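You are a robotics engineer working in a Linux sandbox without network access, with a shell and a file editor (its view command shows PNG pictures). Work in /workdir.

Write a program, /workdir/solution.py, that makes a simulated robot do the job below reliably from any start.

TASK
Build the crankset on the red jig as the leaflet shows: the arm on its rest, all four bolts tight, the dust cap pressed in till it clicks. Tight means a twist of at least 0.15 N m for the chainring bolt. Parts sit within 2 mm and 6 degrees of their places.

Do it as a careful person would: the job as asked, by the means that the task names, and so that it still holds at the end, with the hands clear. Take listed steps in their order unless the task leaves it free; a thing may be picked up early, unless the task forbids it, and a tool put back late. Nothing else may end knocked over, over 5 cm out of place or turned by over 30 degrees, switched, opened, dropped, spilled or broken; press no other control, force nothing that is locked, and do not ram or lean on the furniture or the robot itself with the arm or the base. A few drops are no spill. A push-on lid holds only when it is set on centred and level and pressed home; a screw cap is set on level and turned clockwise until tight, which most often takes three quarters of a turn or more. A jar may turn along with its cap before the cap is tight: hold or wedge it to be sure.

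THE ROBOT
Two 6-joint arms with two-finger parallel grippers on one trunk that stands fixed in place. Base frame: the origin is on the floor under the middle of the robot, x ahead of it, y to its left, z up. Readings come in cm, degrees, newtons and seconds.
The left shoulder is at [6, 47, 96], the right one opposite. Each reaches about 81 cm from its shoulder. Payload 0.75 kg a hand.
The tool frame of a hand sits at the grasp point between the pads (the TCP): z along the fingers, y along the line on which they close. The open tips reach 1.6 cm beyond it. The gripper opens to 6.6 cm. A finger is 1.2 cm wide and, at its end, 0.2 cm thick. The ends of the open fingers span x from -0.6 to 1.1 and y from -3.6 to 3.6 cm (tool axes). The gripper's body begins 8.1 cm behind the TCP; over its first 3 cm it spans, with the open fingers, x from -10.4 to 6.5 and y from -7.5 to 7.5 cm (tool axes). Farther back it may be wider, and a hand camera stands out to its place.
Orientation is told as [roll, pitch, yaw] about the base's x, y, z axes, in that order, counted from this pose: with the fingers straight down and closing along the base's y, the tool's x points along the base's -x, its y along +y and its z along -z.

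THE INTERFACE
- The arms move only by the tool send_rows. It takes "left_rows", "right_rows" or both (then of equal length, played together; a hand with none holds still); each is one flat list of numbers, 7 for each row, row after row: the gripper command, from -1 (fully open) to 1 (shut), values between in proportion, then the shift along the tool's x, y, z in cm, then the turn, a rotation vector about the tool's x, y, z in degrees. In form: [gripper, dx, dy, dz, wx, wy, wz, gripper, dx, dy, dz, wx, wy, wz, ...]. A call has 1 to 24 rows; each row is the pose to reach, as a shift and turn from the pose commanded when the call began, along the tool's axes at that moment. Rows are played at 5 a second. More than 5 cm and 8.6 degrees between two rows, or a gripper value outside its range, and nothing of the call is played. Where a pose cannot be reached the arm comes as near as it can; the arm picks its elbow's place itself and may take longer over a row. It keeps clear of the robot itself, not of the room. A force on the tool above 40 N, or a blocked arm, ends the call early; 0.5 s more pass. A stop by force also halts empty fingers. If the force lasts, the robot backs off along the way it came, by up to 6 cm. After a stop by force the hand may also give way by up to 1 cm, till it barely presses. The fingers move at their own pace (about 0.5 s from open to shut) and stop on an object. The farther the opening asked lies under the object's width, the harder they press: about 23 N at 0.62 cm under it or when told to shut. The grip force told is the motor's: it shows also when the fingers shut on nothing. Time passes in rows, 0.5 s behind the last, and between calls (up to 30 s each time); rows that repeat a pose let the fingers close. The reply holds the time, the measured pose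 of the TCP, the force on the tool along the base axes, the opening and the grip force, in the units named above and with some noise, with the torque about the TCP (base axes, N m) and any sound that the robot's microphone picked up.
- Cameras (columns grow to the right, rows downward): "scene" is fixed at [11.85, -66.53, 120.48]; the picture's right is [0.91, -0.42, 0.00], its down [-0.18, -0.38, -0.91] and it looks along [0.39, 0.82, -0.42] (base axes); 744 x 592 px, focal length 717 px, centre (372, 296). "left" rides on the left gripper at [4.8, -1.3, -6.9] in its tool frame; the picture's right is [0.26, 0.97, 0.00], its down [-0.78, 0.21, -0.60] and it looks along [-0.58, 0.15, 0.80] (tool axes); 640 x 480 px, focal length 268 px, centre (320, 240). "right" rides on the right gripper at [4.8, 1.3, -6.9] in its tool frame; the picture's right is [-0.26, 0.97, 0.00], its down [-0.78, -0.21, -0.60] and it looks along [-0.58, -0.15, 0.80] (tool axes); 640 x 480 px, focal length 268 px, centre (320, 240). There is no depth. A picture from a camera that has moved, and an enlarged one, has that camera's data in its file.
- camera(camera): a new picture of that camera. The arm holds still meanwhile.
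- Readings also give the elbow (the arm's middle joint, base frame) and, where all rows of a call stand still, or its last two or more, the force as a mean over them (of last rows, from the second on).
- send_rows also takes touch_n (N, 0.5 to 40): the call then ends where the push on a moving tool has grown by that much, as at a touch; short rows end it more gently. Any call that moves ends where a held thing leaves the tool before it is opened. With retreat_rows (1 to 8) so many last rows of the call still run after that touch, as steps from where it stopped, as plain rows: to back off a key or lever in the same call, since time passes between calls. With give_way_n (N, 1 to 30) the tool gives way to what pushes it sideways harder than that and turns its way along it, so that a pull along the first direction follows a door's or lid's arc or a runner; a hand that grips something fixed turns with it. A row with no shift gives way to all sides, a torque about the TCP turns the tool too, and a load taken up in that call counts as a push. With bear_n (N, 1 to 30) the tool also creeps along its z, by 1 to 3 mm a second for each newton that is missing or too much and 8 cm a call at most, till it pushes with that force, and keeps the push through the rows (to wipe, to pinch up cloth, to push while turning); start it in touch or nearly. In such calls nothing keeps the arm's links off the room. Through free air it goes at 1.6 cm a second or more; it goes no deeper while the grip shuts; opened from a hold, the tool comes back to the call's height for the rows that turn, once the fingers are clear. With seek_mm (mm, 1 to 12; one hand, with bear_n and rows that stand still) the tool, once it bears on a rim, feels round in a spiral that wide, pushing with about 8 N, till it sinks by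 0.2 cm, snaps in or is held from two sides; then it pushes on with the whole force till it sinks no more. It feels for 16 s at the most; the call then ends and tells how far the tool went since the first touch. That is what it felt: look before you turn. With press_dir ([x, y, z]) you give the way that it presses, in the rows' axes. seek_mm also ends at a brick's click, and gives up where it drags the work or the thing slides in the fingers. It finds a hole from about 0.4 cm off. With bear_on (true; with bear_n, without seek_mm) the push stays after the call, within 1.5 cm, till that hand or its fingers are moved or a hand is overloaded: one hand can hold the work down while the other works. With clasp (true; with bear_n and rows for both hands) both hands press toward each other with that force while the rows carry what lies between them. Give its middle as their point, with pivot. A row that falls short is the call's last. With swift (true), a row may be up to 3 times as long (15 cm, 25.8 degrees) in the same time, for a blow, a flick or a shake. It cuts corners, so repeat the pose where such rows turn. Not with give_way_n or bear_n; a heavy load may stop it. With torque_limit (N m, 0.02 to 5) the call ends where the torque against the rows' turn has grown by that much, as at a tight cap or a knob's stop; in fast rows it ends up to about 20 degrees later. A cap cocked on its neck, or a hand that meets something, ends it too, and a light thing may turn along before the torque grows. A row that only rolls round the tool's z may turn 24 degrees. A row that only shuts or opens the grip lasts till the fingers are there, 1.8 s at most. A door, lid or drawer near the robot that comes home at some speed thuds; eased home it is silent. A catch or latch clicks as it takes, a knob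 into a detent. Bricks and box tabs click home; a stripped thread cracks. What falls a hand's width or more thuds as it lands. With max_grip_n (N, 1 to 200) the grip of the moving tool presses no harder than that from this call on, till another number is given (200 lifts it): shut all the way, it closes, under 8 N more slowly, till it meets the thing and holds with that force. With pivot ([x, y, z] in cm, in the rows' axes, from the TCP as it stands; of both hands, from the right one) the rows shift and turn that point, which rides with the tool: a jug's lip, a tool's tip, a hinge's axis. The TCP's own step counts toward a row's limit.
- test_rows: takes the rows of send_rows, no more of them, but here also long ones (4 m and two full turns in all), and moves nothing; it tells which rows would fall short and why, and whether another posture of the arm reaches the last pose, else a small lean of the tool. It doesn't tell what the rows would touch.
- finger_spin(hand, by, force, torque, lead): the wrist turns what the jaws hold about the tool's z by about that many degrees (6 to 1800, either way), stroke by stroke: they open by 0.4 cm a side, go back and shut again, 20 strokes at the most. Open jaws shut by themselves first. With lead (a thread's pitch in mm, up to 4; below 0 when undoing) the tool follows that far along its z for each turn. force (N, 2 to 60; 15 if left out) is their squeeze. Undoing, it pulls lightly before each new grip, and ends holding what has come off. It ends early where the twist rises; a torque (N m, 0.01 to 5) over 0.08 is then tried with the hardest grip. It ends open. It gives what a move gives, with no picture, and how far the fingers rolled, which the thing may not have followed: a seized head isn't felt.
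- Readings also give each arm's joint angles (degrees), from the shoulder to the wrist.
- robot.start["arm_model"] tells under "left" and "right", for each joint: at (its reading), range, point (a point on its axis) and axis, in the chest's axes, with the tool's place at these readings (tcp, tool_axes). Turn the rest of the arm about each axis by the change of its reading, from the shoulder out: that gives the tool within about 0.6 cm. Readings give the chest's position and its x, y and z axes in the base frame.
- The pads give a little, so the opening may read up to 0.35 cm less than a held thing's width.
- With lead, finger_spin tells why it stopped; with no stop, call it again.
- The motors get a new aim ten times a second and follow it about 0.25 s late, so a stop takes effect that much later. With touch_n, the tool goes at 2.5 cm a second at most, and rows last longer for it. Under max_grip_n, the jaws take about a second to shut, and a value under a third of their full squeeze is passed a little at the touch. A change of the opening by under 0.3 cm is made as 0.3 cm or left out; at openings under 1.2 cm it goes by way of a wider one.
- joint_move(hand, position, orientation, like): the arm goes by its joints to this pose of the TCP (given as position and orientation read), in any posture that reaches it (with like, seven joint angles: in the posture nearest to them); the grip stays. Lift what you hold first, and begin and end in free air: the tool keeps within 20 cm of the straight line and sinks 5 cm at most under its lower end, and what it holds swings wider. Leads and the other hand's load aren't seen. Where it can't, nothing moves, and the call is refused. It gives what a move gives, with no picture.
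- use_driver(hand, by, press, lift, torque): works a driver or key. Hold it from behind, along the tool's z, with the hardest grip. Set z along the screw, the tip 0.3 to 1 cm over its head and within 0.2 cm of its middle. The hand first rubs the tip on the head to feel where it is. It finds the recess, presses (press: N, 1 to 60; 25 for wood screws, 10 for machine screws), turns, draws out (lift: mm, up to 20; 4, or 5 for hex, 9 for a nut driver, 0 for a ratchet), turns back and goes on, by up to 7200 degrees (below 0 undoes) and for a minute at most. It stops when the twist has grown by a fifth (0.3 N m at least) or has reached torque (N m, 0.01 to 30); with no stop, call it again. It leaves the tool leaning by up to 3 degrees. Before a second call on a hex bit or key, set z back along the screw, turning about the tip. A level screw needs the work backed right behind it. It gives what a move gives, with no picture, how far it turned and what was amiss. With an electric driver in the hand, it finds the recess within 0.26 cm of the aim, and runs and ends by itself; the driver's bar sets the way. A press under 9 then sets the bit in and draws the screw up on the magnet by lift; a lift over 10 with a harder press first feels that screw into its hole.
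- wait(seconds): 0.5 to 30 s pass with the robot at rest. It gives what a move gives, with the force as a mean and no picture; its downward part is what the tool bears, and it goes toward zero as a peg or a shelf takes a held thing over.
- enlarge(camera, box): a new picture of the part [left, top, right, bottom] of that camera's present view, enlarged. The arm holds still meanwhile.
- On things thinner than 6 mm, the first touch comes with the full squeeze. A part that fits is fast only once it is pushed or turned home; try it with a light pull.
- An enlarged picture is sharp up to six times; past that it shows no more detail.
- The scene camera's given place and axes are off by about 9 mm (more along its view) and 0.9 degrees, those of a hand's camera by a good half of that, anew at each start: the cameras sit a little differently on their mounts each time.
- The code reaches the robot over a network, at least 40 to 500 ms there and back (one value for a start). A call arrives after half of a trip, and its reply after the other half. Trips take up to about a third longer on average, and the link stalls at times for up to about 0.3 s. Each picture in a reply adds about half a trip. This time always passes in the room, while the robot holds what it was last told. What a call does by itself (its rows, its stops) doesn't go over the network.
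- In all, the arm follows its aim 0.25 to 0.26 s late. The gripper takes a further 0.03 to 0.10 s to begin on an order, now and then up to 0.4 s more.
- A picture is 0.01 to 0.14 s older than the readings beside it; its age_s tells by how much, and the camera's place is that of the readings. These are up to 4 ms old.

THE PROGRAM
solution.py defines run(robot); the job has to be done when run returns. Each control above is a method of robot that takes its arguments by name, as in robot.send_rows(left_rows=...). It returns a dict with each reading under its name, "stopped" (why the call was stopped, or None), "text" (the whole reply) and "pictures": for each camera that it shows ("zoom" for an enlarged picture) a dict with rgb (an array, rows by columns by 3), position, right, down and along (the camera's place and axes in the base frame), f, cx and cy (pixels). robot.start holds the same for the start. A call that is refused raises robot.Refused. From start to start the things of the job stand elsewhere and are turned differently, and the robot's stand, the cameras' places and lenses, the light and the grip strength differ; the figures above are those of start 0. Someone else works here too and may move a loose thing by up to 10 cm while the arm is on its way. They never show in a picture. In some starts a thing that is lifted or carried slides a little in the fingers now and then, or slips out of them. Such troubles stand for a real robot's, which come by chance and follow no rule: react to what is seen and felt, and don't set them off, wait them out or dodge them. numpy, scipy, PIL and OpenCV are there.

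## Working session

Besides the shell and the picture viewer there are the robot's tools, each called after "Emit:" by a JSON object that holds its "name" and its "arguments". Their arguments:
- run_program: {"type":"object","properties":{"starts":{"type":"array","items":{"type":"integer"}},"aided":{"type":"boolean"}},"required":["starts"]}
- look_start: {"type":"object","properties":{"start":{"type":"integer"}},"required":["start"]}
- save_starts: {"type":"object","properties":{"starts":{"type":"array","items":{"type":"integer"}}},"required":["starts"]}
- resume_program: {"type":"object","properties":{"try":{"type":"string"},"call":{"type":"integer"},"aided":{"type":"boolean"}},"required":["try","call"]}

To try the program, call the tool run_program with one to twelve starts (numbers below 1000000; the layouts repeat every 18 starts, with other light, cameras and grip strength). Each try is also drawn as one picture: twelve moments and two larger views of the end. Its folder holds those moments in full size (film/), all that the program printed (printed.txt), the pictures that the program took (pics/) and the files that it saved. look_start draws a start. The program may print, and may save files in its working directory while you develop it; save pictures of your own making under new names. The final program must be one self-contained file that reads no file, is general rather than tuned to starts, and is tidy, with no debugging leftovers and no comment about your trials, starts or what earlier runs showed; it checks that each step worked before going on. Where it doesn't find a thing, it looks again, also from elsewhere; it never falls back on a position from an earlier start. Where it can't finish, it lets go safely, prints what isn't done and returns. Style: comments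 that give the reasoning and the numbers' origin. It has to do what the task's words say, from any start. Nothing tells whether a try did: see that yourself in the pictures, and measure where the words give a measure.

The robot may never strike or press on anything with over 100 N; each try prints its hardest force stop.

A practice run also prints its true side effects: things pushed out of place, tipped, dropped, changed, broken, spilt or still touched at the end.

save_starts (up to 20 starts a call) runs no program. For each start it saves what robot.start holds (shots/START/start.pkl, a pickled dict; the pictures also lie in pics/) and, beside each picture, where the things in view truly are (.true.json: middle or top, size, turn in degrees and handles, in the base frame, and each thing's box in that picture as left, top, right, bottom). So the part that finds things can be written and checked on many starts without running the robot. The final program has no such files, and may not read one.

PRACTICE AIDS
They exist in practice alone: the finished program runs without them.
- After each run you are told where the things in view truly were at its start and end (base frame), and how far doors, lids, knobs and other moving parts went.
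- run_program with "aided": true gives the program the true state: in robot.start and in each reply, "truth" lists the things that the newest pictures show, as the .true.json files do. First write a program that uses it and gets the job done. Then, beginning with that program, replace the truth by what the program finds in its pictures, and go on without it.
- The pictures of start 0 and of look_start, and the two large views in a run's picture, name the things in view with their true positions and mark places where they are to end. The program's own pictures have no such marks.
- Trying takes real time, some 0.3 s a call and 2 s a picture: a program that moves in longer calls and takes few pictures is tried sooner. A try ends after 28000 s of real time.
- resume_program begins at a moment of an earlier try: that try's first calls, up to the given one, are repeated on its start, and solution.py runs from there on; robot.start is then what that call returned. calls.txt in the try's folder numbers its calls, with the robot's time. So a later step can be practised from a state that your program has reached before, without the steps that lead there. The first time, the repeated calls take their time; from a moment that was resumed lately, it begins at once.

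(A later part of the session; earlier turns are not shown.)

View /tmp/a.png

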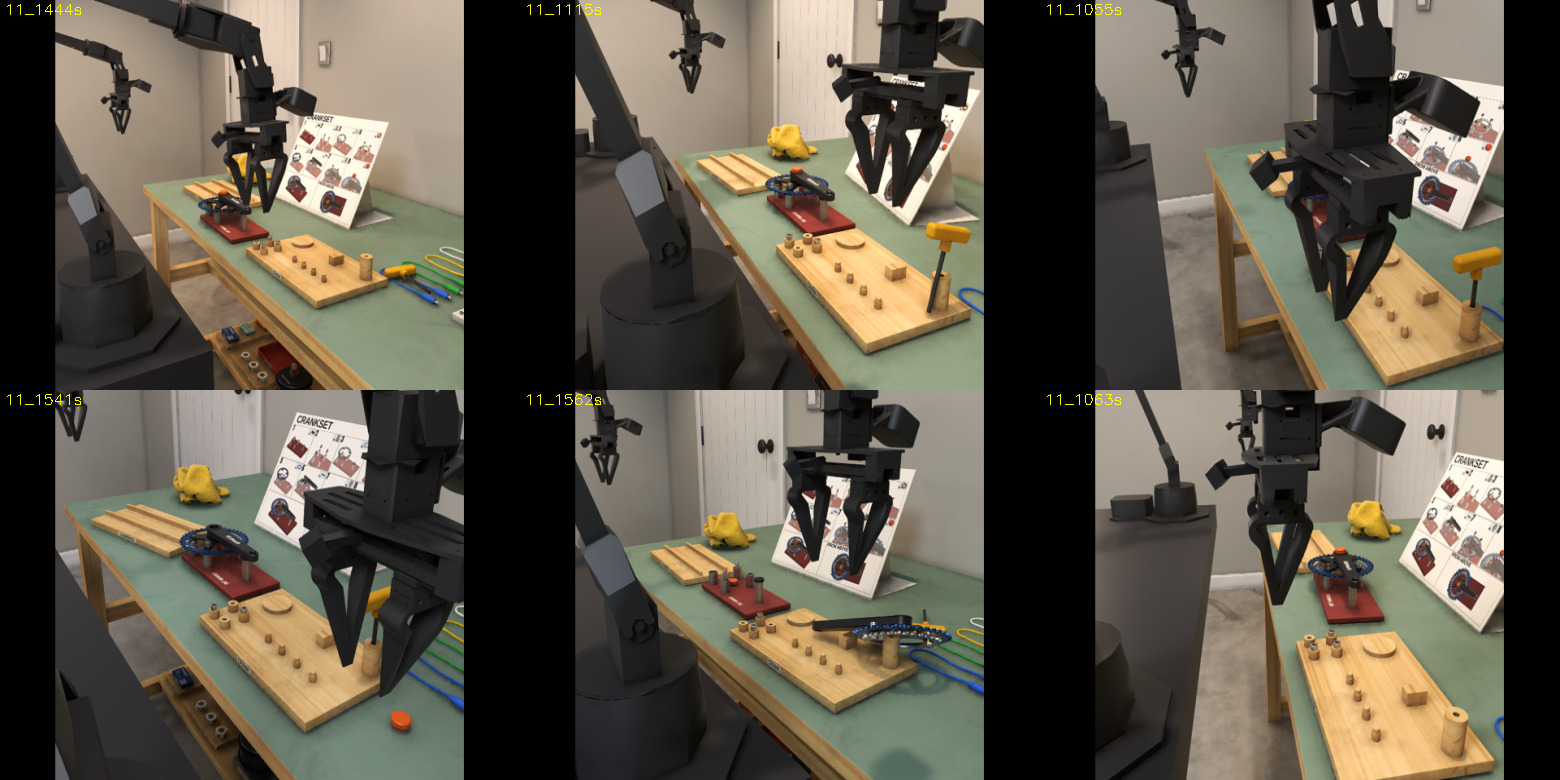

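```bash
cd /workdir; wc -l src/*.py; cat src/j_key.py
```

```text
    92 src/a_geom.py
    87 src/b_kin.py
   329 src/c_vision.py
   320 src/d_shapes.py
   154 src/e_calib.py
    94 src/f_room.py
   352 src/g_arm.py
   218 src/h_survey.py
   302 src/i_handle.py
   265 src/j_key.py
   488 src/k_job.py
    13 src/z_run.py
  2714 total
# ---------------------------------------------------------------------------------------------
# The hex key.  Only the right arm reaches its holder and only the left one the jig, so it is
# handed over: the right hand takes the handle's end from the side, the left its middle.  The left
# hand leans, so that its camera sees the tip past the handle and so that it reaches farther.
# ---------------------------------------------------------------------------------------------

HANDLE = shift(z=HANDLE_HEIGHT)
RIGHT_ON_KEY = grasp_at(np.array([-2.3, 0, 10.45]), 0, 82)
LEFT_ON_KEY = np.array([shift(0.3) @ HANDLE @ tool_axes(180, lean) @ shift(-0.32, 0, -0.9)
                        for lean in range(22, 33, 2)])
KEY_REACH = 62 + 0.5 * np.arange(6)  # how far from the shoulder each of these turns a bolt with ease
TIP_ROW = 36  # any higher in the picture, a bolt's head is cut off; lower, the handle hides it
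ROWS_A_CM = 20
MEETING = flat(32, 1, TABLE + 11, 68)  # easy for both arms, and the tip clears the crankset
KEY_OPENING = KEY.width + 2.0
# The key has 6 degrees of play either way.  Once a head is seated, its twist grows by some
# 0.005 N m a degree.  Friction and side loads blur the reading by up to 0.1 N m.
KEY_PLAY, TWIST_STEPS = 6.5, np.arange(7, 57, 7)
TWIST = 0.3  # N m, twice what is asked


def swung(tool, point, angle, height):
    """A tool pose turned about the upright through `point` (tool frame), and raised."""
    axis = shift(*apply(tool, point))
    return raised(axis @ turn(2, angle) @ inv(axis) @ tool, height)


class Mechanic(Handler):
    def __init__(self, robot):
        super().__init__(robot)
        self.board = self.left_to_right = None
        self.key_is_out = False

    def has_key(self, arm):
        return arm.load is not None and arm.load.kind is KEY

    def take_key(self):
        arm, stand = self.right, self.board @ KEY_STAND
        self.park(self.left)
        if arm.bend > 0:
            self.park(arm)
            arm.bend = -1
            arm.anchor(LEVEL_HAND)
        target = stand @ RIGHT_ON_KEY
        arm.go(raised(target, 8), raised(target, 3.5), opening=KEY_OPENING)
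        arm.go(raised(target, 2), raised(target, 1), target, pace=1.5)
        arm.grip(0)
        dbg("  key gripped", arm.miss(target, TIP), arm.width)  # DEV
        if not self.holds(arm, KEY):
            raise Mishap("the hex key is not in the fingers")
        arm.load, arm.held, self.key_is_out = Part(KEY, stand), inv(arm.tool) @ stand, True
        arm.go(raised(arm.tool, 2), raised(arm.tool, 6), raised(arm.tool, 10), pace=1.5, free=False)

    def see_key(self, guess, spread):
        """The key's pose, as the left camera sees it."""
        view = self.left.look()
        found = find(view, about(key_shape, HANDLE), guess @ HANDLE,
                     (spread, spread, spread, 1, 1.5, 1.5), count=1200)
        show("key", view, (key_shape, found.pose @ inv(HANDLE)))  # DEV
        dbg("  key", found.share, to_steps(inv(guess @ HANDLE) @ found.pose))  # DEV
        if found.share < 0.4:
            raise Mishap("the hex key is not to be seen")
        return found.pose @ inv(HANDLE)

    def pass_key(self, giver, taker, key, grasp):
        """The taker comes along its fingers; the giver lets go only when the taker holds."""
        taker.go(key @ grasp @ shift(z=-2), key @ grasp, pace=1.5)
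        taker.grip(0)
        dbg("  passed", to_steps(inv(taker.tool) @ key @ grasp), taker.width)  # DEV
        if not self.holds(taker, KEY):
            raise Mishap("the hex key was not handed over")
        # The pads square the handle, but leave it where it was along them.
        off = to_steps(inv(taker.tool) @ key @ grasp) * (1, 0, 1, 0, 1, 0)
        taker.load, taker.held, giver.load = giver.load, from_steps(off) @ inv(grasp), None
        giver.grip(KEY_OPENING)
        giver.go(giver.tool @ shift(z=-2), giver.tool @ shift(z=-5), pace=2, free=False)

    def tip_row(self, grasp):
        """Where in the left hand's picture the key's tip shows."""
        (f, centre), tip = self.left.lens, inv(grasp @ self.left.mount)[..., :3, 3]
        return centre[1] + f * tip[..., 1] / tip[..., 2]

    def key_to_left(self):
        """The left hand leans as lets its camera see the tip best, or more if a bolt is far."""
        left, right = self.arms
        if not self.has_key(right):
            raise Unreachable("the hex key is not at hand")
        reach = max(left.reach(part.pose[:3, 3]) for part in self.parts if part.fitted and part.kind is BOLT)
        grasp = LEFT_ON_KEY[max(np.argmin(np.abs(self.tip_row(LEFT_ON_KEY) - TIP_ROW)),
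                                np.searchsorted(KEY_REACH[:-1], reach))]
        dbg("  key reach", reach, self.tip_row(grasp))  # DEV
        right.go(MEETING @ inv(right.held))
        key = right.tool @ right.held
        left.go(raised(key @ grasp @ shift(z=-7), 3), key @ grasp @ shift(z=-7), opening=KEY_OPENING)
        key = self.see_key(key, 0.6)
        left.go(key @ grasp @ shift(z=-5))
        key = self.see_key(key, 0.15)
        self.left_to_right = right.tool @ right.held @ inv(key)
        self.pass_key(right, left, key, grasp)
        right.go(right.tool @ shift(z=-6))

    def see_head(self, view, bolt, heights=(0.0,)):
        """The pose of a bolt at one of these heights over `bolt`, x toward a corner of its recess."""
        found = max((find(view, crown_shape, raised(bolt, z), (0.13, 0.13, 0.01, 0.1, 0.1, 0.01))
                     for z in heights), key=lambda f: f.share)
        dbg("  crown", found.share, found.seen)  # DEV
        if found.share < 0.3 or found.seen < 30:  # glare may wipe out much of its rim
            raise Mishap("a bolt's head is not to be seen")
        poses = np.array([found.pose @ turn(2, yaw) for yaw in range(0, 60, 3)])
        scores = [likeness(view, view.edges_of(recess_shape, pose), pose[None], 1)[0] for pose in poses]
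        found = fit([view], lambda eye: np.vstack([head_shape(eye), recess_shape(eye)]),
                    poses[np.argmax(scores)], (0.03, 0.03, 0.003, 0.1, 0.1, 3), (3, 2, 2))
        dbg("  head", found.share, max(scores), found.pose[:3, 3] - bolt[:3, 3], "phase", yaw_of(found.pose) % 60)  # DEV
        return flat(*found.pose[:3, 3], yaw_of(found.pose))

    def see_tip(self, view):
        """The key sways in the fingers, about the pads."""
        arm = self.left
        pads = inv(arm.held) @ PADS
        found = find(view, about(key_shape, pads), view.tool @ PADS, (0.005, 0.005, 0.005, 0.5, 0.8, 0.01))
        dbg("  tip", found.share, to_steps(inv(view.tool @ PADS) @ found.pose))  # DEV
        if found.share > 0.4:
            arm.held = inv(view.tool) @ found.pose @ inv(pads)

    def key_on(self, bolt):
        """Of the key's six poses on a bolt's head, the one from which it turns far and with ease."""
        arm = self.left
        keys = [bolt @ flat(0, 0, BOLT_LENGTH, yaw) for yaw in range(0, 360, 60)]
        tools = np.array([[key @ turn(2, -a) @ inv(arm.held) for a in (0, *TWIST_STEPS)] for key in keys])
        cost = np.maximum.accumulate(arm.strain(tools, 1.0), 1)[:, 2:] - 0.25 * TWIST_STEPS[1:]
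        if not np.isfinite(cost.min()):
            raise Unreachable("the hex key does not reach a bolt")
        return keys[np.argmin(cost.min(1))]

    def aim_key(self, part, spin=0.0, anew=False):
        """Hold the tip beside a bolt's head, away from the crank's arm; measure both in one picture."""
        arm, key = self.left, self.key_on(part.pose @ turn(2, spin))
        back = np.clip((TIP_ROW - self.tip_row(inv(arm.held))) / ROWS_A_CM, 0, 1)
        sides = np.array([key @ shift(back, y, 0.6) for y in (-1.15, 1.15)])
        side = sides[np.argmax(clearance(self.room(part), np.zeros((1, 4)), sides).clip(0, 1.1))]
        arm.travel(self.room(), raised(side, 1.2) @ inv(arm.held), side @ inv(arm.held))
        if anew:
            self.look_at_load(arm, self.view_of_load(arm))
        view = arm.zoom(np.vstack([ball(key[:3, 3], 1.1), ball(apply(arm.tool @ arm.held, UP), 1.2)]))
        part.pose = self.see_head(view, part.pose)
        self.see_tip(view)
        show("aim", view, (key_shape, view.tool @ arm.held), (head_shape, part.pose), (recess_shape, part.pose))  # DEV
        return flat(*apply(part.pose, BOLT_LENGTH * UP),
                    yaw_of(key) + wrap(yaw_of(part.pose) + spin - yaw_of(key), 60))

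    def seat_key(self, part, inward):
        """Tap the key into a bolt's recess, 0.38 cm deep.  A picture leaves the head's place along
        the line of sight open; a touch on the spider beside it, 0.8 cm lower, tells that."""
        arm = self.left
        part.pose = raised(part.pose, TABLE + BOLT_SEAT - part.pose[2, 3])
        self.aim_key(part, anew=True)
        ledge = shift(*(1.45 * inward + (SHANK_LENGTH - BOLT_LENGTH) * UP)) @ self.key_on(part.pose)
        arm.travel(self.room(), raised(ledge, 1.8) @ inv(arm.held))
        arm.go(raised(ledge, 0.7) @ inv(arm.held), pace=1.0)
        depth = Tapper(arm, ledge @ inv(arm.held), arm.held[:3, 3]).feel(0.4)
        dbg("  felt", depth, "tilt", tilt_of(arm.tool @ arm.held))  # DEV
        if abs(depth) > 0.5:
            raise Mishap("the hex key has not found the spider")
        part.pose = raised(part.pose, -depth)
        for spin in (0, 0, 6, -6, 18, -18, 30):
            mouth = self.aim_key(part, spin)
            arm.go(raised(mouth, 0.6) @ inv(arm.held), pace=1.0)
            tapper = Tapper(arm, mouth @ inv(arm.held), arm.held[:3, 3])
            if any(tapper.tap(0.3, 0.5)[2] > 0.2 for _ in range(6)):
                return
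        raise Mishap("the hex key does not go into a bolt")

    def twist_key(self):
        """Turn the seated key step by step; gives the twist reached and how far the bolt went.

        The last wrist joint bears the twist, less by the cosine of the hand's lean.  A handle that
        pries the fingers apart tells as much: that takes the grip (over 20 N) times 1 cm of pad.
        """
        arm, start, width, twists = self.left, self.left.tool, self.left.width, [0.0]
        poses = np.array([swung(start, arm.held[:3, 3], -angle, -0.25) for angle in TWIST_STEPS])
        poses = poses[np.isfinite(np.maximum.accumulate(arm.strain(poses, 0.5)))]
        for aim in arm.commands(poses)[0]:
            arm.send([aim] * 3)
            twists.append(np.dot(arm.reply["left_ft_torque"], arm.tool[:3, 2]) / start[2, 2])
            dbg("   twist", twists[-1], "w", arm.width, "yaw", yaw_of(arm.tool @ arm.held), "lag", backward(arm.shoulder, aim)[5] - arm.q[5], -arm.miss(start, arm.held[:3, 3])[:3], TRUTH(apply(start, arm.held[:3, 3]))[:1])  # DEV
            if arm.width > width + 0.15:
                twists += [TWIST] * 2
            if np.mean(twists[-2:]) >= TWIST:
                break
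        return np.mean(twists[-2:]), max(arm.miss(start, TIP)[3] - KEY_PLAY, 0)

    def draw_key(self, part):
        """Under the least twist the key binds, and would lift the crankset off the jig.  So it is
        rocked about the middle of its play as it rises, and a picture has to show it free."""
        arm, start, tip = self.left, self.left.tool, self.left.held[:3, 3]
        for middle in KEY_PLAY + np.array([0, 2, -2, 4, -4]):
            rows = ([(middle / 2, 0), (middle, 0)]
                    + [(middle + 2.5 * (-1) ** (k // 2), 0.05 * k) for k in range(12)]
                    + [(middle, 0.8), (middle, 1.1)])
            arm.send(arm.commands([swung(start, tip, *row) for row in rows])[0])
            view = arm.zoom(ball(apply(part.pose, BOLT_LENGTH * UP), 1.7))
            down, up = (find(view, crown_shape, raised(part.pose, z), (0.06, 0.06, 0.03, 0.1, 0.1, 0.01))
                        for z in (0, arm.tool[2, 3] - start[2, 3]))
            show("out", view, (crown_shape, down.pose), (crown_shape, up.pose))  # DEV
            dbg("   out", down.share, up.share, TRUTH(part.pose[:3, 3])[:1])  # DEV
            if up.share < max(down.share, 0.35):
                return
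            arm.go(swung(start, tip, middle, 0.1), pace=0.3, free=False)
        arm.load = None
        arm.grip(KEY_OPENING)
        raise Unreachable("the hex key is stuck in a bolt")

    def key_to_right(self):
        left, right = self.arms
        if not self.has_key(left):
            return
        meeting = inv(self.left_to_right) @ MEETING
        left.travel(self.room(), meeting @ inv(left.held))
        self.look_at_load(left, self.view_of_load(left))
        key = self.left_to_right @ left.tool @ left.held
        right.go(key @ RIGHT_ON_KEY @ shift(z=-5), opening=KEY_OPENING)
        self.pass_key(left, right, key, RIGHT_ON_KEY)
        key = self.see_key(inv(self.left_to_right) @ right.tool @ right.held, 0.15)
        right.held = inv(right.tool) @ self.left_to_right @ key

    def return_key(self):
        arm, stand = self.right, self.board @ KEY_STAND
        if not self.key_is_out:
            return
        if not self.has_key(arm):
            raise Unreachable("the hex key is not in the right hand")
        self.park(self.left)
        home = stand @ inv(arm.held)
        arm.go(raised(home, 10), raised(home, HOLDER_DEPTH + 1))
        for aside in [np.zeros(3)] * 3 + list(polar(0.1 * np.sqrt(np.arange(2, 20)), 137.5 * np.arange(18))):
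            over = shift(*aside) @ raised(home, HOLDER_DEPTH)
            arm.go(raised(over, 0.6), raised(over, -0.8), pace=0.4, free=False)
            miss = arm.miss(raised(over, -0.8), arm.held[:3, 3])
            dbg("  key tap", miss)  # DEV
            if miss[2] > -0.35:
                break
        else:
            raise Mishap("the hex key does not go into its holder")
        arm.go(raised(home, 0.3), pace=1.0, free=False)
        arm.load, self.key_is_out = None, False
        arm.grip(KEY_OPENING)
        arm.go(raised(arm.tool, 3), raised(arm.tool, 6), free=False)

    def abandon_key(self):
        """A key that will not go back is let go with its tip on the table or the empty board."""
        for arm in filter(self.has_key, self.arms):
            self.use(arm)
            if arm is self.left:
                places, cost = self.spots(Part(BOLT, np.eye(4)), [arm])
            else:
                places, cost = self.board @ shift(2, 0, BOARD_TOP)[None], np.zeros(1)
            tools = places[:, None] @ np.array([turn(2, a) @ inv(arm.held) for a in range(0, 360, 15)])
            cost = cost[:, None] + arm.strain(tools)
            target = tools[np.unravel_index(np.argmin(cost), cost.shape)]
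            arm.go(raised(target, 9), raised(target, 2), target, pace=2)
            arm.load = None
            arm.grip(6.6)
            arm.go(arm.tool @ shift(z=-4), free=False)
```

```bash
cd /workdir; cat src/g_arm.py
```

```text
# ---------------------------------------------------------------------------------------------
# Moving.  Each soft joint stops short of its command by an angle that depends on the way it
# last ran (friction), so commands lead the wanted angle by that much; the leads are learned.
# ---------------------------------------------------------------------------------------------

FULL_STRETCH = 59.0  # of 60.6 from shoulder to wrist; beyond it, friction reads as over 40 N
PLAY = np.array([0.16, 0.96, 0.5, 0.15, 0.18, 0.18])  # half the friction band of each joint
STILL = np.array([0.02, 0.02, 0.03, 0.05, 0.04, 0.1])  # smaller steps are not worth making
FINE_JOINTS = [1, 3, 4, 5]
STIFFNESS = np.array([43, 265, 227, 10.4, 37, 10.4])  # N m a radian, measured under load
TIP = np.array([0.32, 0.0, 1.6])  # midway between the fingers' ends, in the tool frame


class Mishap(Exception):
    """A step went wrong and may be tried again."""


class Unreachable(Mishap):
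    """A step cannot be done from where things are."""


class Arm(Model):
    def __init__(self, robot, side):
        super().__init__(side)
        self.robot = robot
        self.bias, self.opening, self.learned = np.zeros(3), 6.6, np.zeros(6)
        self.heard_click = False
        self.bumps = []  # poses in which the hand has met something that is not in the model
        self.bend = 1  # the wrist is bent down; -1 while it is bent up, for the hex key
        self.table_rise = 0.0  # how much higher than thought this arm has felt the table
        self.take(robot.start)
        self.aim = self.reading
        self.load = self.held = None  # the part in the fingers, and its pose in the tool frame

    def take(self, reply):
        self.reply = reply
        self.heard_click |= any(word in str(reply.get("heard")) for word in ("click", "snap"))
        self.reading = read_pose(reply, self.side)
        self.width = reply[self.side + "_width"]
        self.q = backward(self.shoulder, shift(*self.bias) @ self.reading)

    @property
    def tool(self):
        return self.true_pose(self.q)

    def strain(self, tools, above=3.0):
        """How awkward each pose is; infinite where it, or the pose `above` it, is out of reach.

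        A nearly straight arm or wrist is close to a singularity, where it moves inexactly.
        """
        _, _, elbow, roll, pitch, spin = np.moveaxis(self.joints_for(tools), -1, 0)
        pitch = pitch * self.bend
        out = wrist_of(tools) - self.base
        stretch = np.maximum(norm(out, axis=-1), norm(out + above * UP, axis=-1))
        cost = (((stretch - 54).clip(0) / 3) ** 2 + ((32 - pitch).clip(0) / 10) ** 2
                + (roll / 70) ** 2 + (spin / 110) ** 2)
        for bump in self.bumps:  # within 4 cm and 30 degrees of it
            cost = cost + 4 * ((norm((tools - bump)[..., :3, 3], axis=-1) < 4)
                               & ((tools * bump)[..., :3, :3].sum((-1, -2)) > 2.73))
        return np.where((stretch < FULL_STRETCH - 0.2) & (pitch > 13) & (pitch < 120) & (elbow < 168)
                        & (np.abs(roll) < 85) & (np.abs(spin) < 160), cost, np.inf)

    def bearing(self, point):
        return np.degrees(np.arctan2(point[1] - self.base[1], point[0] - self.base[0]))

    def reach(self, point):
        return norm((point - self.base)[:2])

    def slack(self, q):
        """The command under which each joint rests amid its friction band: weight pulls it down."""
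        reach = norm((wrist_of(forward(self.shoulder, q)) - self.shoulder)[:2])
        return q + self.learned + np.array([0, -0.025 * reach, -0.5, 0, 0.08, 0])

    def view_from(self, picture):
        """A picture's data tell the hand's pose without the readings' small steady error."""
        view = View(self, picture)
        error = forward(self.shoulder, view.q)[:3, 3] - self.reading[:3, 3] - self.bias
        self.bias = self.bias + (0.15 if self.bias.any() else 1) * error.clip(-0.1, 0.1)
        self.q = view.q
        return view

    def look(self):
        view = self.view_from(self.robot.camera(camera=self.side)["pictures"][self.side])
        self.lens = view.f, view.centre
        return view

    def zoom(self, points, most=6.0):
        """An enlarged picture that just holds these points."""
        f, centre = self.lens
        p = apply(inv(self.tool @ self.mount), np.reshape(points, (-1, 3)))
        u = centre + f * p[:, :2] / np.maximum(p[:, 2:], 1.0)
        size = np.array([640, 480])
        half = size * np.clip((np.ptp(u, axis=0) / size).max(), 1 / most, 1) / 2
        middle = np.clip((u.min(0) + u.max(0)) / 2, half, size - half)
        box = [int(round(x)) for x in (*(middle - half), *(middle + half))]
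        return self.view_from(self.robot.enlarge(camera=self.side, box=box)["pictures"]["zoom"])

    def anchor(self, tool=None):
        """Rows count from a command that is never told; an absolute move makes it known."""
        q = self.slack(self.q if tool is None else self.joints_for(tool))
        aim, mirror = forward(self.shoulder, q), 1 if self.side == "right" else -1
        like = np.insert(q * (mirror, 1, 1, mirror, 1, mirror), 2, 0)  # as the readings count them
        angles = Rotation.from_matrix((aim @ FINGERS_DOWN)[:3, :3]).as_euler("xyz", degrees=True)
        try:
            self.take(self.robot.joint_move(hand=self.side, position=aim[:3, 3].tolist(),
                                            orientation=angles.tolist(), like=like.tolist()))
        except self.robot.Refused as refusal:
            dbg("REFUSED", refusal)  # DEV
            return  # the command as reckoned stays good to some millimetres
        self.aim = aim

    def send(self, aims, openings=None, **options):
        """Play commanded poses, one to a row or more if it is long, in as few calls as can be."""
        rows, longest = [(self.aim, self.opening)], 3 if options.get("swift") else 1
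        for aim, opening in zip(aims, openings or [self.opening] * len(aims)):
            last, step = rows[-1][0], to_steps(inv(rows[-1][0]) @ aim)
            most = 23.5 if norm(step[:5]) < 1e-6 else 8.5  # a mere roll may be faster
            count = int(max(norm(step[:3]) / 4.9, norm(step[3:]) / most) / longest) + 1
            rows += [(last @ from_steps(step * (i + 1) / count), opening) for i in range(count)]
        for first in range(1, len(rows), 24):
            part = rows[first:first + 24]
            numbers = [[np.clip(1 - opening / 3.3, -1, 1), *to_steps(inv(self.aim) @ pose)]
                       for pose, opening in part]
            self.take(self.robot.send_rows(**{self.side + "_rows": np.ravel(numbers).tolist()},
                                           **options))
            self.aim, self.opening = part[-1]
            if self.reply["stopped"]:
                self.aim = forward(self.shoulder, self.slack(self.q))  # it stays where it is
                if "left the tool" not in self.reply["stopped"]:
                    self.bumps.append(self.tool)
                raise Mishap(f"the {self.side} arm stopped: {self.reply['stopped']}")

    def between(self, start, end, pace):
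        """Poses from start to end, `pace` cm or 2.4 times as many degrees apart at most."""
        move = end[:3, 3] - start[:3, 3]
        spin = to_steps(inv(start) @ end)[3:]
        count = max(norm(move) / pace, norm(spin) / min(7.4, 2.4 * pace))
        # The last steps are short, so that the lagging arm cuts no corner and does not overshoot.
        times = np.arange(1, np.ceil(count) + 1) / max(np.ceil(count), 1) if count > 1 else [1.0]
        if norm(move) > 1.5 and pace > 1:
            times = np.r_[times[:-1], 1 - 0.4 / len(times), 1 - 0.12 / len(times), 1]
        poses = [shift(*(t * move)) @ start @ from_steps(np.r_[0, 0, 0, t * spin]) for t in times]
        for i, pose in enumerate(poses):
            out = wrist_of(pose) - self.base
            poses[i] = shift(*(out * min(0, FULL_STRETCH / norm(out) - 1))) @ pose
        return poses

    def route(self, targets, pace, start=None):
        """Long turns are split as the joints go, since the short way round may pass their stops."""
        poses, here = [], self.tool if start is None else start
        for target in targets:
            qa, qb, origin = self.joints_for(here), self.joints_for(target), place_of(here)
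            pieces = int(np.abs(qa - qb)[[0, 3, 5]].sum() / 165) + 1
            for share in np.arange(1, pieces) / pieces:
                middle = self.true_pose(qa + share * (qb - qa))
                middle[:3, 3] = origin + share * (target[:3, 3] - origin)
                poses, here = poses + self.between(here, middle, pace), middle
            poses, here = poses + self.between(here, target, pace), target
        return poses

    def commands(self, poses):
        """Commands that lead each joint by its friction, and the way in which each ran last."""
        aims, turning_point, way = [], self.q.copy(), np.zeros(6)
        for pose in poses:
            q = self.joints_for(pose)
            step = q - turning_point
            runs = (np.abs(step) > STILL) | (step * way > 0)
            way = np.where(runs, np.sign(step), way)
            turning_point = np.where(runs, q, turning_point)
            aims.append(forward(self.shoulder, self.slack(q) + way * PLAY))
        return aims, way

    def go(self, *targets, pace=3.6, opening=None, free=True):
        """Straight lines through the targets.  In free air, what is missed is learned."""
        before, poses = self.q, self.route(targets, pace)
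        aims, way = self.commands(poses)
        self.opening = self.opening if opening is None else opening
        self.send(aims)
        if norm(self.miss(poses[-1], TIP) / (3, 3, 3, 12)) > 1:
            self.aim = forward(self.shoulder, self.slack(self.q))
            raise Mishap(f"the {self.side} hand has not arrived")
        if free:
            wanted = self.joints_for(poses[-1])
            ran = (way != 0) & (np.abs(wanted - before) > 0.3)
            self.learned = self.learned + 0.3 * ran * np.clip(wanted - self.q, -1.5, 1.5)
            self.robot.notes.append(("go", self.side, before, wanted, self.q, way, backward(self.shoulder, self.aim), self.reply["time"], self.load and self.load.kind.name))  # DEV

    def travel(self, blocks, *targets, opening=None):
        """Up, over and down to the first target, just high enough for the hand and its load."""
        balls = hand_balls(max(self.width, opening or 0))
        if self.load:
            bulk = underside(self.load.kind.blocks)
            balls = np.vstack([balls, np.c_[apply(self.held, bulk[:, :3]), bulk[:, 3]]])
        ends = self.tool, targets[0]
        margin = min(1.5, clearance(blocks, balls, ends).max())
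        for level in TABLE + np.arange(2, 24, 1.5):
            corners = [raised(end, level - end[2, 3]) if end[2, 3] < level else end for end in ends]
            crossing = corners[:1] + self.route(corners[1:], 1.5, corners[0])
            if clearance(blocks, balls, crossing).min() >= margin:
                break
        # The arm trails its command and cuts corners, so it goes a little higher on a long way.
        extra = min(1.5, 0.15 * norm(ends[0][:2, 3] - ends[1][:2, 3]))
        corners = [raised(end, level + extra - end[2, 3]) for end in ends if end[2, 3] < level + extra]
        self.go(*corners, *targets, opening=opening)

    def fine_step(self, point, miss):
        """Joint steps that shift `point` (tool frame) and turn the heading by `miss`.

        The waist and the elbow stay put: their long levers make their steps too coarse.
        """
        tool, slopes, step = self.tool, [], np.zeros(6)
        for joint in FINE_JOINTS:
            other = self.true_pose(self.q + 0.01 * np.eye(6)[joint])
            slopes.append(self.miss(other, point, tool) / 0.01)
        step[FINE_JOINTS] = np.linalg.solve(np.array(slopes).T, miss)
        return step

    def miss(self, target, point, tool=None):
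        """The shift of `point` and the turn about the upright that lead to the target."""
        tool = self.tool if tool is None else tool
        return np.r_[apply(target, point) - apply(tool, point), to_steps(target @ inv(tool))[5]]

    def settle(self, target, tolerance):
        """Trim the fingers' ends onto a target; tolerance: (sideways, upright)."""
        tapper, miss = Tapper(self, target, TIP), self.miss(target, TIP)
        for _ in range(4):
            if norm(miss[:2]) < tolerance[0] and abs(miss[2]) < tolerance[1]:
                break
            miss = tapper.tap(0.2, 0.0)
            tapper.deepen(-0.7 * miss[2])
        return miss

    def grip(self, opening, **options):
        self.opening = opening
        self.send([self.aim], **options)

    def roll(self, angle, **options):
        """Turn the last joint alone, clockwise seen from behind."""
        self.send([self.aim @ turn(2, angle * share) for share in (1 / 3, 2 / 3, 1)], **options)

    def relax(self):
        """Stop pressing: command each joint to where it is."""
        self.send([forward(self.shoulder, self.slack(self.q))])

    def bear_down(self, force):
        """Push straight down with the fingers' ends, then let up.

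        Each joint is bent by just its share of the force; a command that merely lay deeper would
        push sideways as well.  A friction of up to 8 N fades while the push lasts.
        """
        q, tip = self.q, apply(self.tool, TIP)
        levers = np.array([(tip - apply(self.true_pose(q + step), TIP))[2]
                           for step in 0.01 * np.eye(6)]) / np.radians(0.01) / 100
        bend = np.degrees(force * levers / STIFFNESS) + PLAY * np.clip(levers / 0.05, -1, 1)
        self.send([forward(self.shoulder, self.slack(q) + share * bend)
                   for share in (0.2, 0.4, 0.55, 0.7, 0.85, 1, 1, 1, 1, 1, 0.6, 0.3, 0)])

    def drag(self, way):
        """Pull or push something heavy along the table, in short steps, till it has come this far.

        The load bends the soft joints, so what they lag is added to their commands; not so for
        the shoulder, which would only press down or lift.
        """
        start, lead = self.tool, np.zeros(6)
        poses = [shift(*(way * far / norm(way))) @ start for far in np.arange(0.4, norm(way) + 1.5, 0.35)]
        for pose, aim in zip(poses, self.commands(poses)[0]):
            self.send([forward(self.shoulder, backward(self.shoulder, aim) + lead)])
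            dbg("   drag", self.miss(pose, TIP), lead, self.reply[self.side + "_contact_force"])  # DEV
            if norm(self.miss(start, TIP)[:2]) > norm(way) - 0.15:
                break
            lead += 0.2 * (self.joints_for(pose) - self.q) * (1, 0, 1, 1, 1, 1)
        self.relax()

    def viewpoint(self, blocks, point, distance, swing=0.0, lean=0.0):
        """A pose that points at `point`, as near as may be to this distance, swing and lean."""
        wishes = [(distance + back, swing + aside, more) for back in (0, 3, 7, 12)
                  for aside in range(-45, 46, 15) for more in LEANS]
        poses = np.array([reach_to(point, self.bearing(point) + s, k, d) for d, s, k in wishes])
        cost = 0.3 * self.strain(poses) + (((wishes - np.array([distance, swing, lean]))
                                            / (3, 25, 15)) ** 2).sum(1)
        cost[clearance(blocks, hand_balls(self.opening), poses) < 1.2] = np.inf
        if not np.isfinite(cost.min()):
            raise Unreachable(f"the {self.side} hand cannot look there")
        return poses[np.argmin(cost)]


def reach_to(point, heading, lean, back=0.0):
    """The tool pose with the fingers' ends at `point`, or `back` short of it."""
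    return shift(*point) @ tool_axes(heading, lean) @ shift(*(-TIP - back * UP))


def raised(pose, height):
    return shift(0, 0, height) @ pose


class Tapper:
    """Sets a held part down again and again.  Each move lands some 0.5 mm off at random, more
    than most fits allow, so the mean miss is trimmed away and a lucky tap goes in."""

    def __init__(self, arm, target, point):
        self.arm, self.point, self.target, self.count = arm, point, target, 0
        self.command = arm.slack(arm.q + arm.fine_step(point, arm.miss(target, point)))
        self.down = arm.fine_step(point, [0, 0, -1, 0])
        self.last = arm.slack(arm.q)

    def aim_at(self, target):
        self.command = self.command + self.arm.fine_step(
            self.point, self.arm.miss(target, self.point, self.target))
        self.target = target

    def level(self, depth, way, command=None):
        command = self.command if command is None else command
        return command + depth * self.down + way * PLAY[1] * np.eye(6)[1]

    def deepen(self, depth):
        self.command = self.command + depth * self.down

    def play(self, commands):
        self.arm.send([forward(self.arm.shoulder, c) for c in commands])
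        return self.arm.miss(self.target, self.point)

    def land(self):
        """Come down onto a surface near the target, with some 3 N, and let up at once.

        The last of the way is the shoulder's alone, so that a stopped hand does not creep.
        """
        sink = np.degrees(1 / self.arm.reach(self.target[:3, 3])) * np.eye(6)[1]
        rows = [self.level(-0.4, 1) + depth * sink for depth in (0, 0.3, 0.55, 0.8, 0.8)]
        return self.play([self.level(-0.8, 1)] + rows + [self.level(-0.4, 0) + 0.4 * sink])

    def tap(self, lift, press):
        """Up by `lift`, over, and down till `press` under the target; gives what is missing."""
        rows = [self.level(-lift, -1, self.last)] * (self.count > 0) + [self.level(-lift, -1)]
        miss = self.play(rows + [self.level(depth, 1) for depth in (-lift / 2, min(press, 0.05), press)])
        self.last, self.count = self.command, self.count + 1
        gain = max(0.35, 0.9 / self.count)
        self.command = self.command + self.arm.fine_step(self.point, miss * (gain, gain, 0, gain))
        dbg("     tap", turn(2, -self.arm.q[0])[:3, :3] @ miss[:3] * 10, miss[3])  # DEV
        return miss

    def feel(self, press):
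        """Tap till two taps end equally deep, so on a surface; gives its depth under the target."""
        total = 0.0
        for i in range(5):
            depth = self.tap(0.3, press)[2]
            self.aim_at(raised(self.target, -depth))
            total += depth
            if i and abs(depth) < 0.08:
                break
        return total
```

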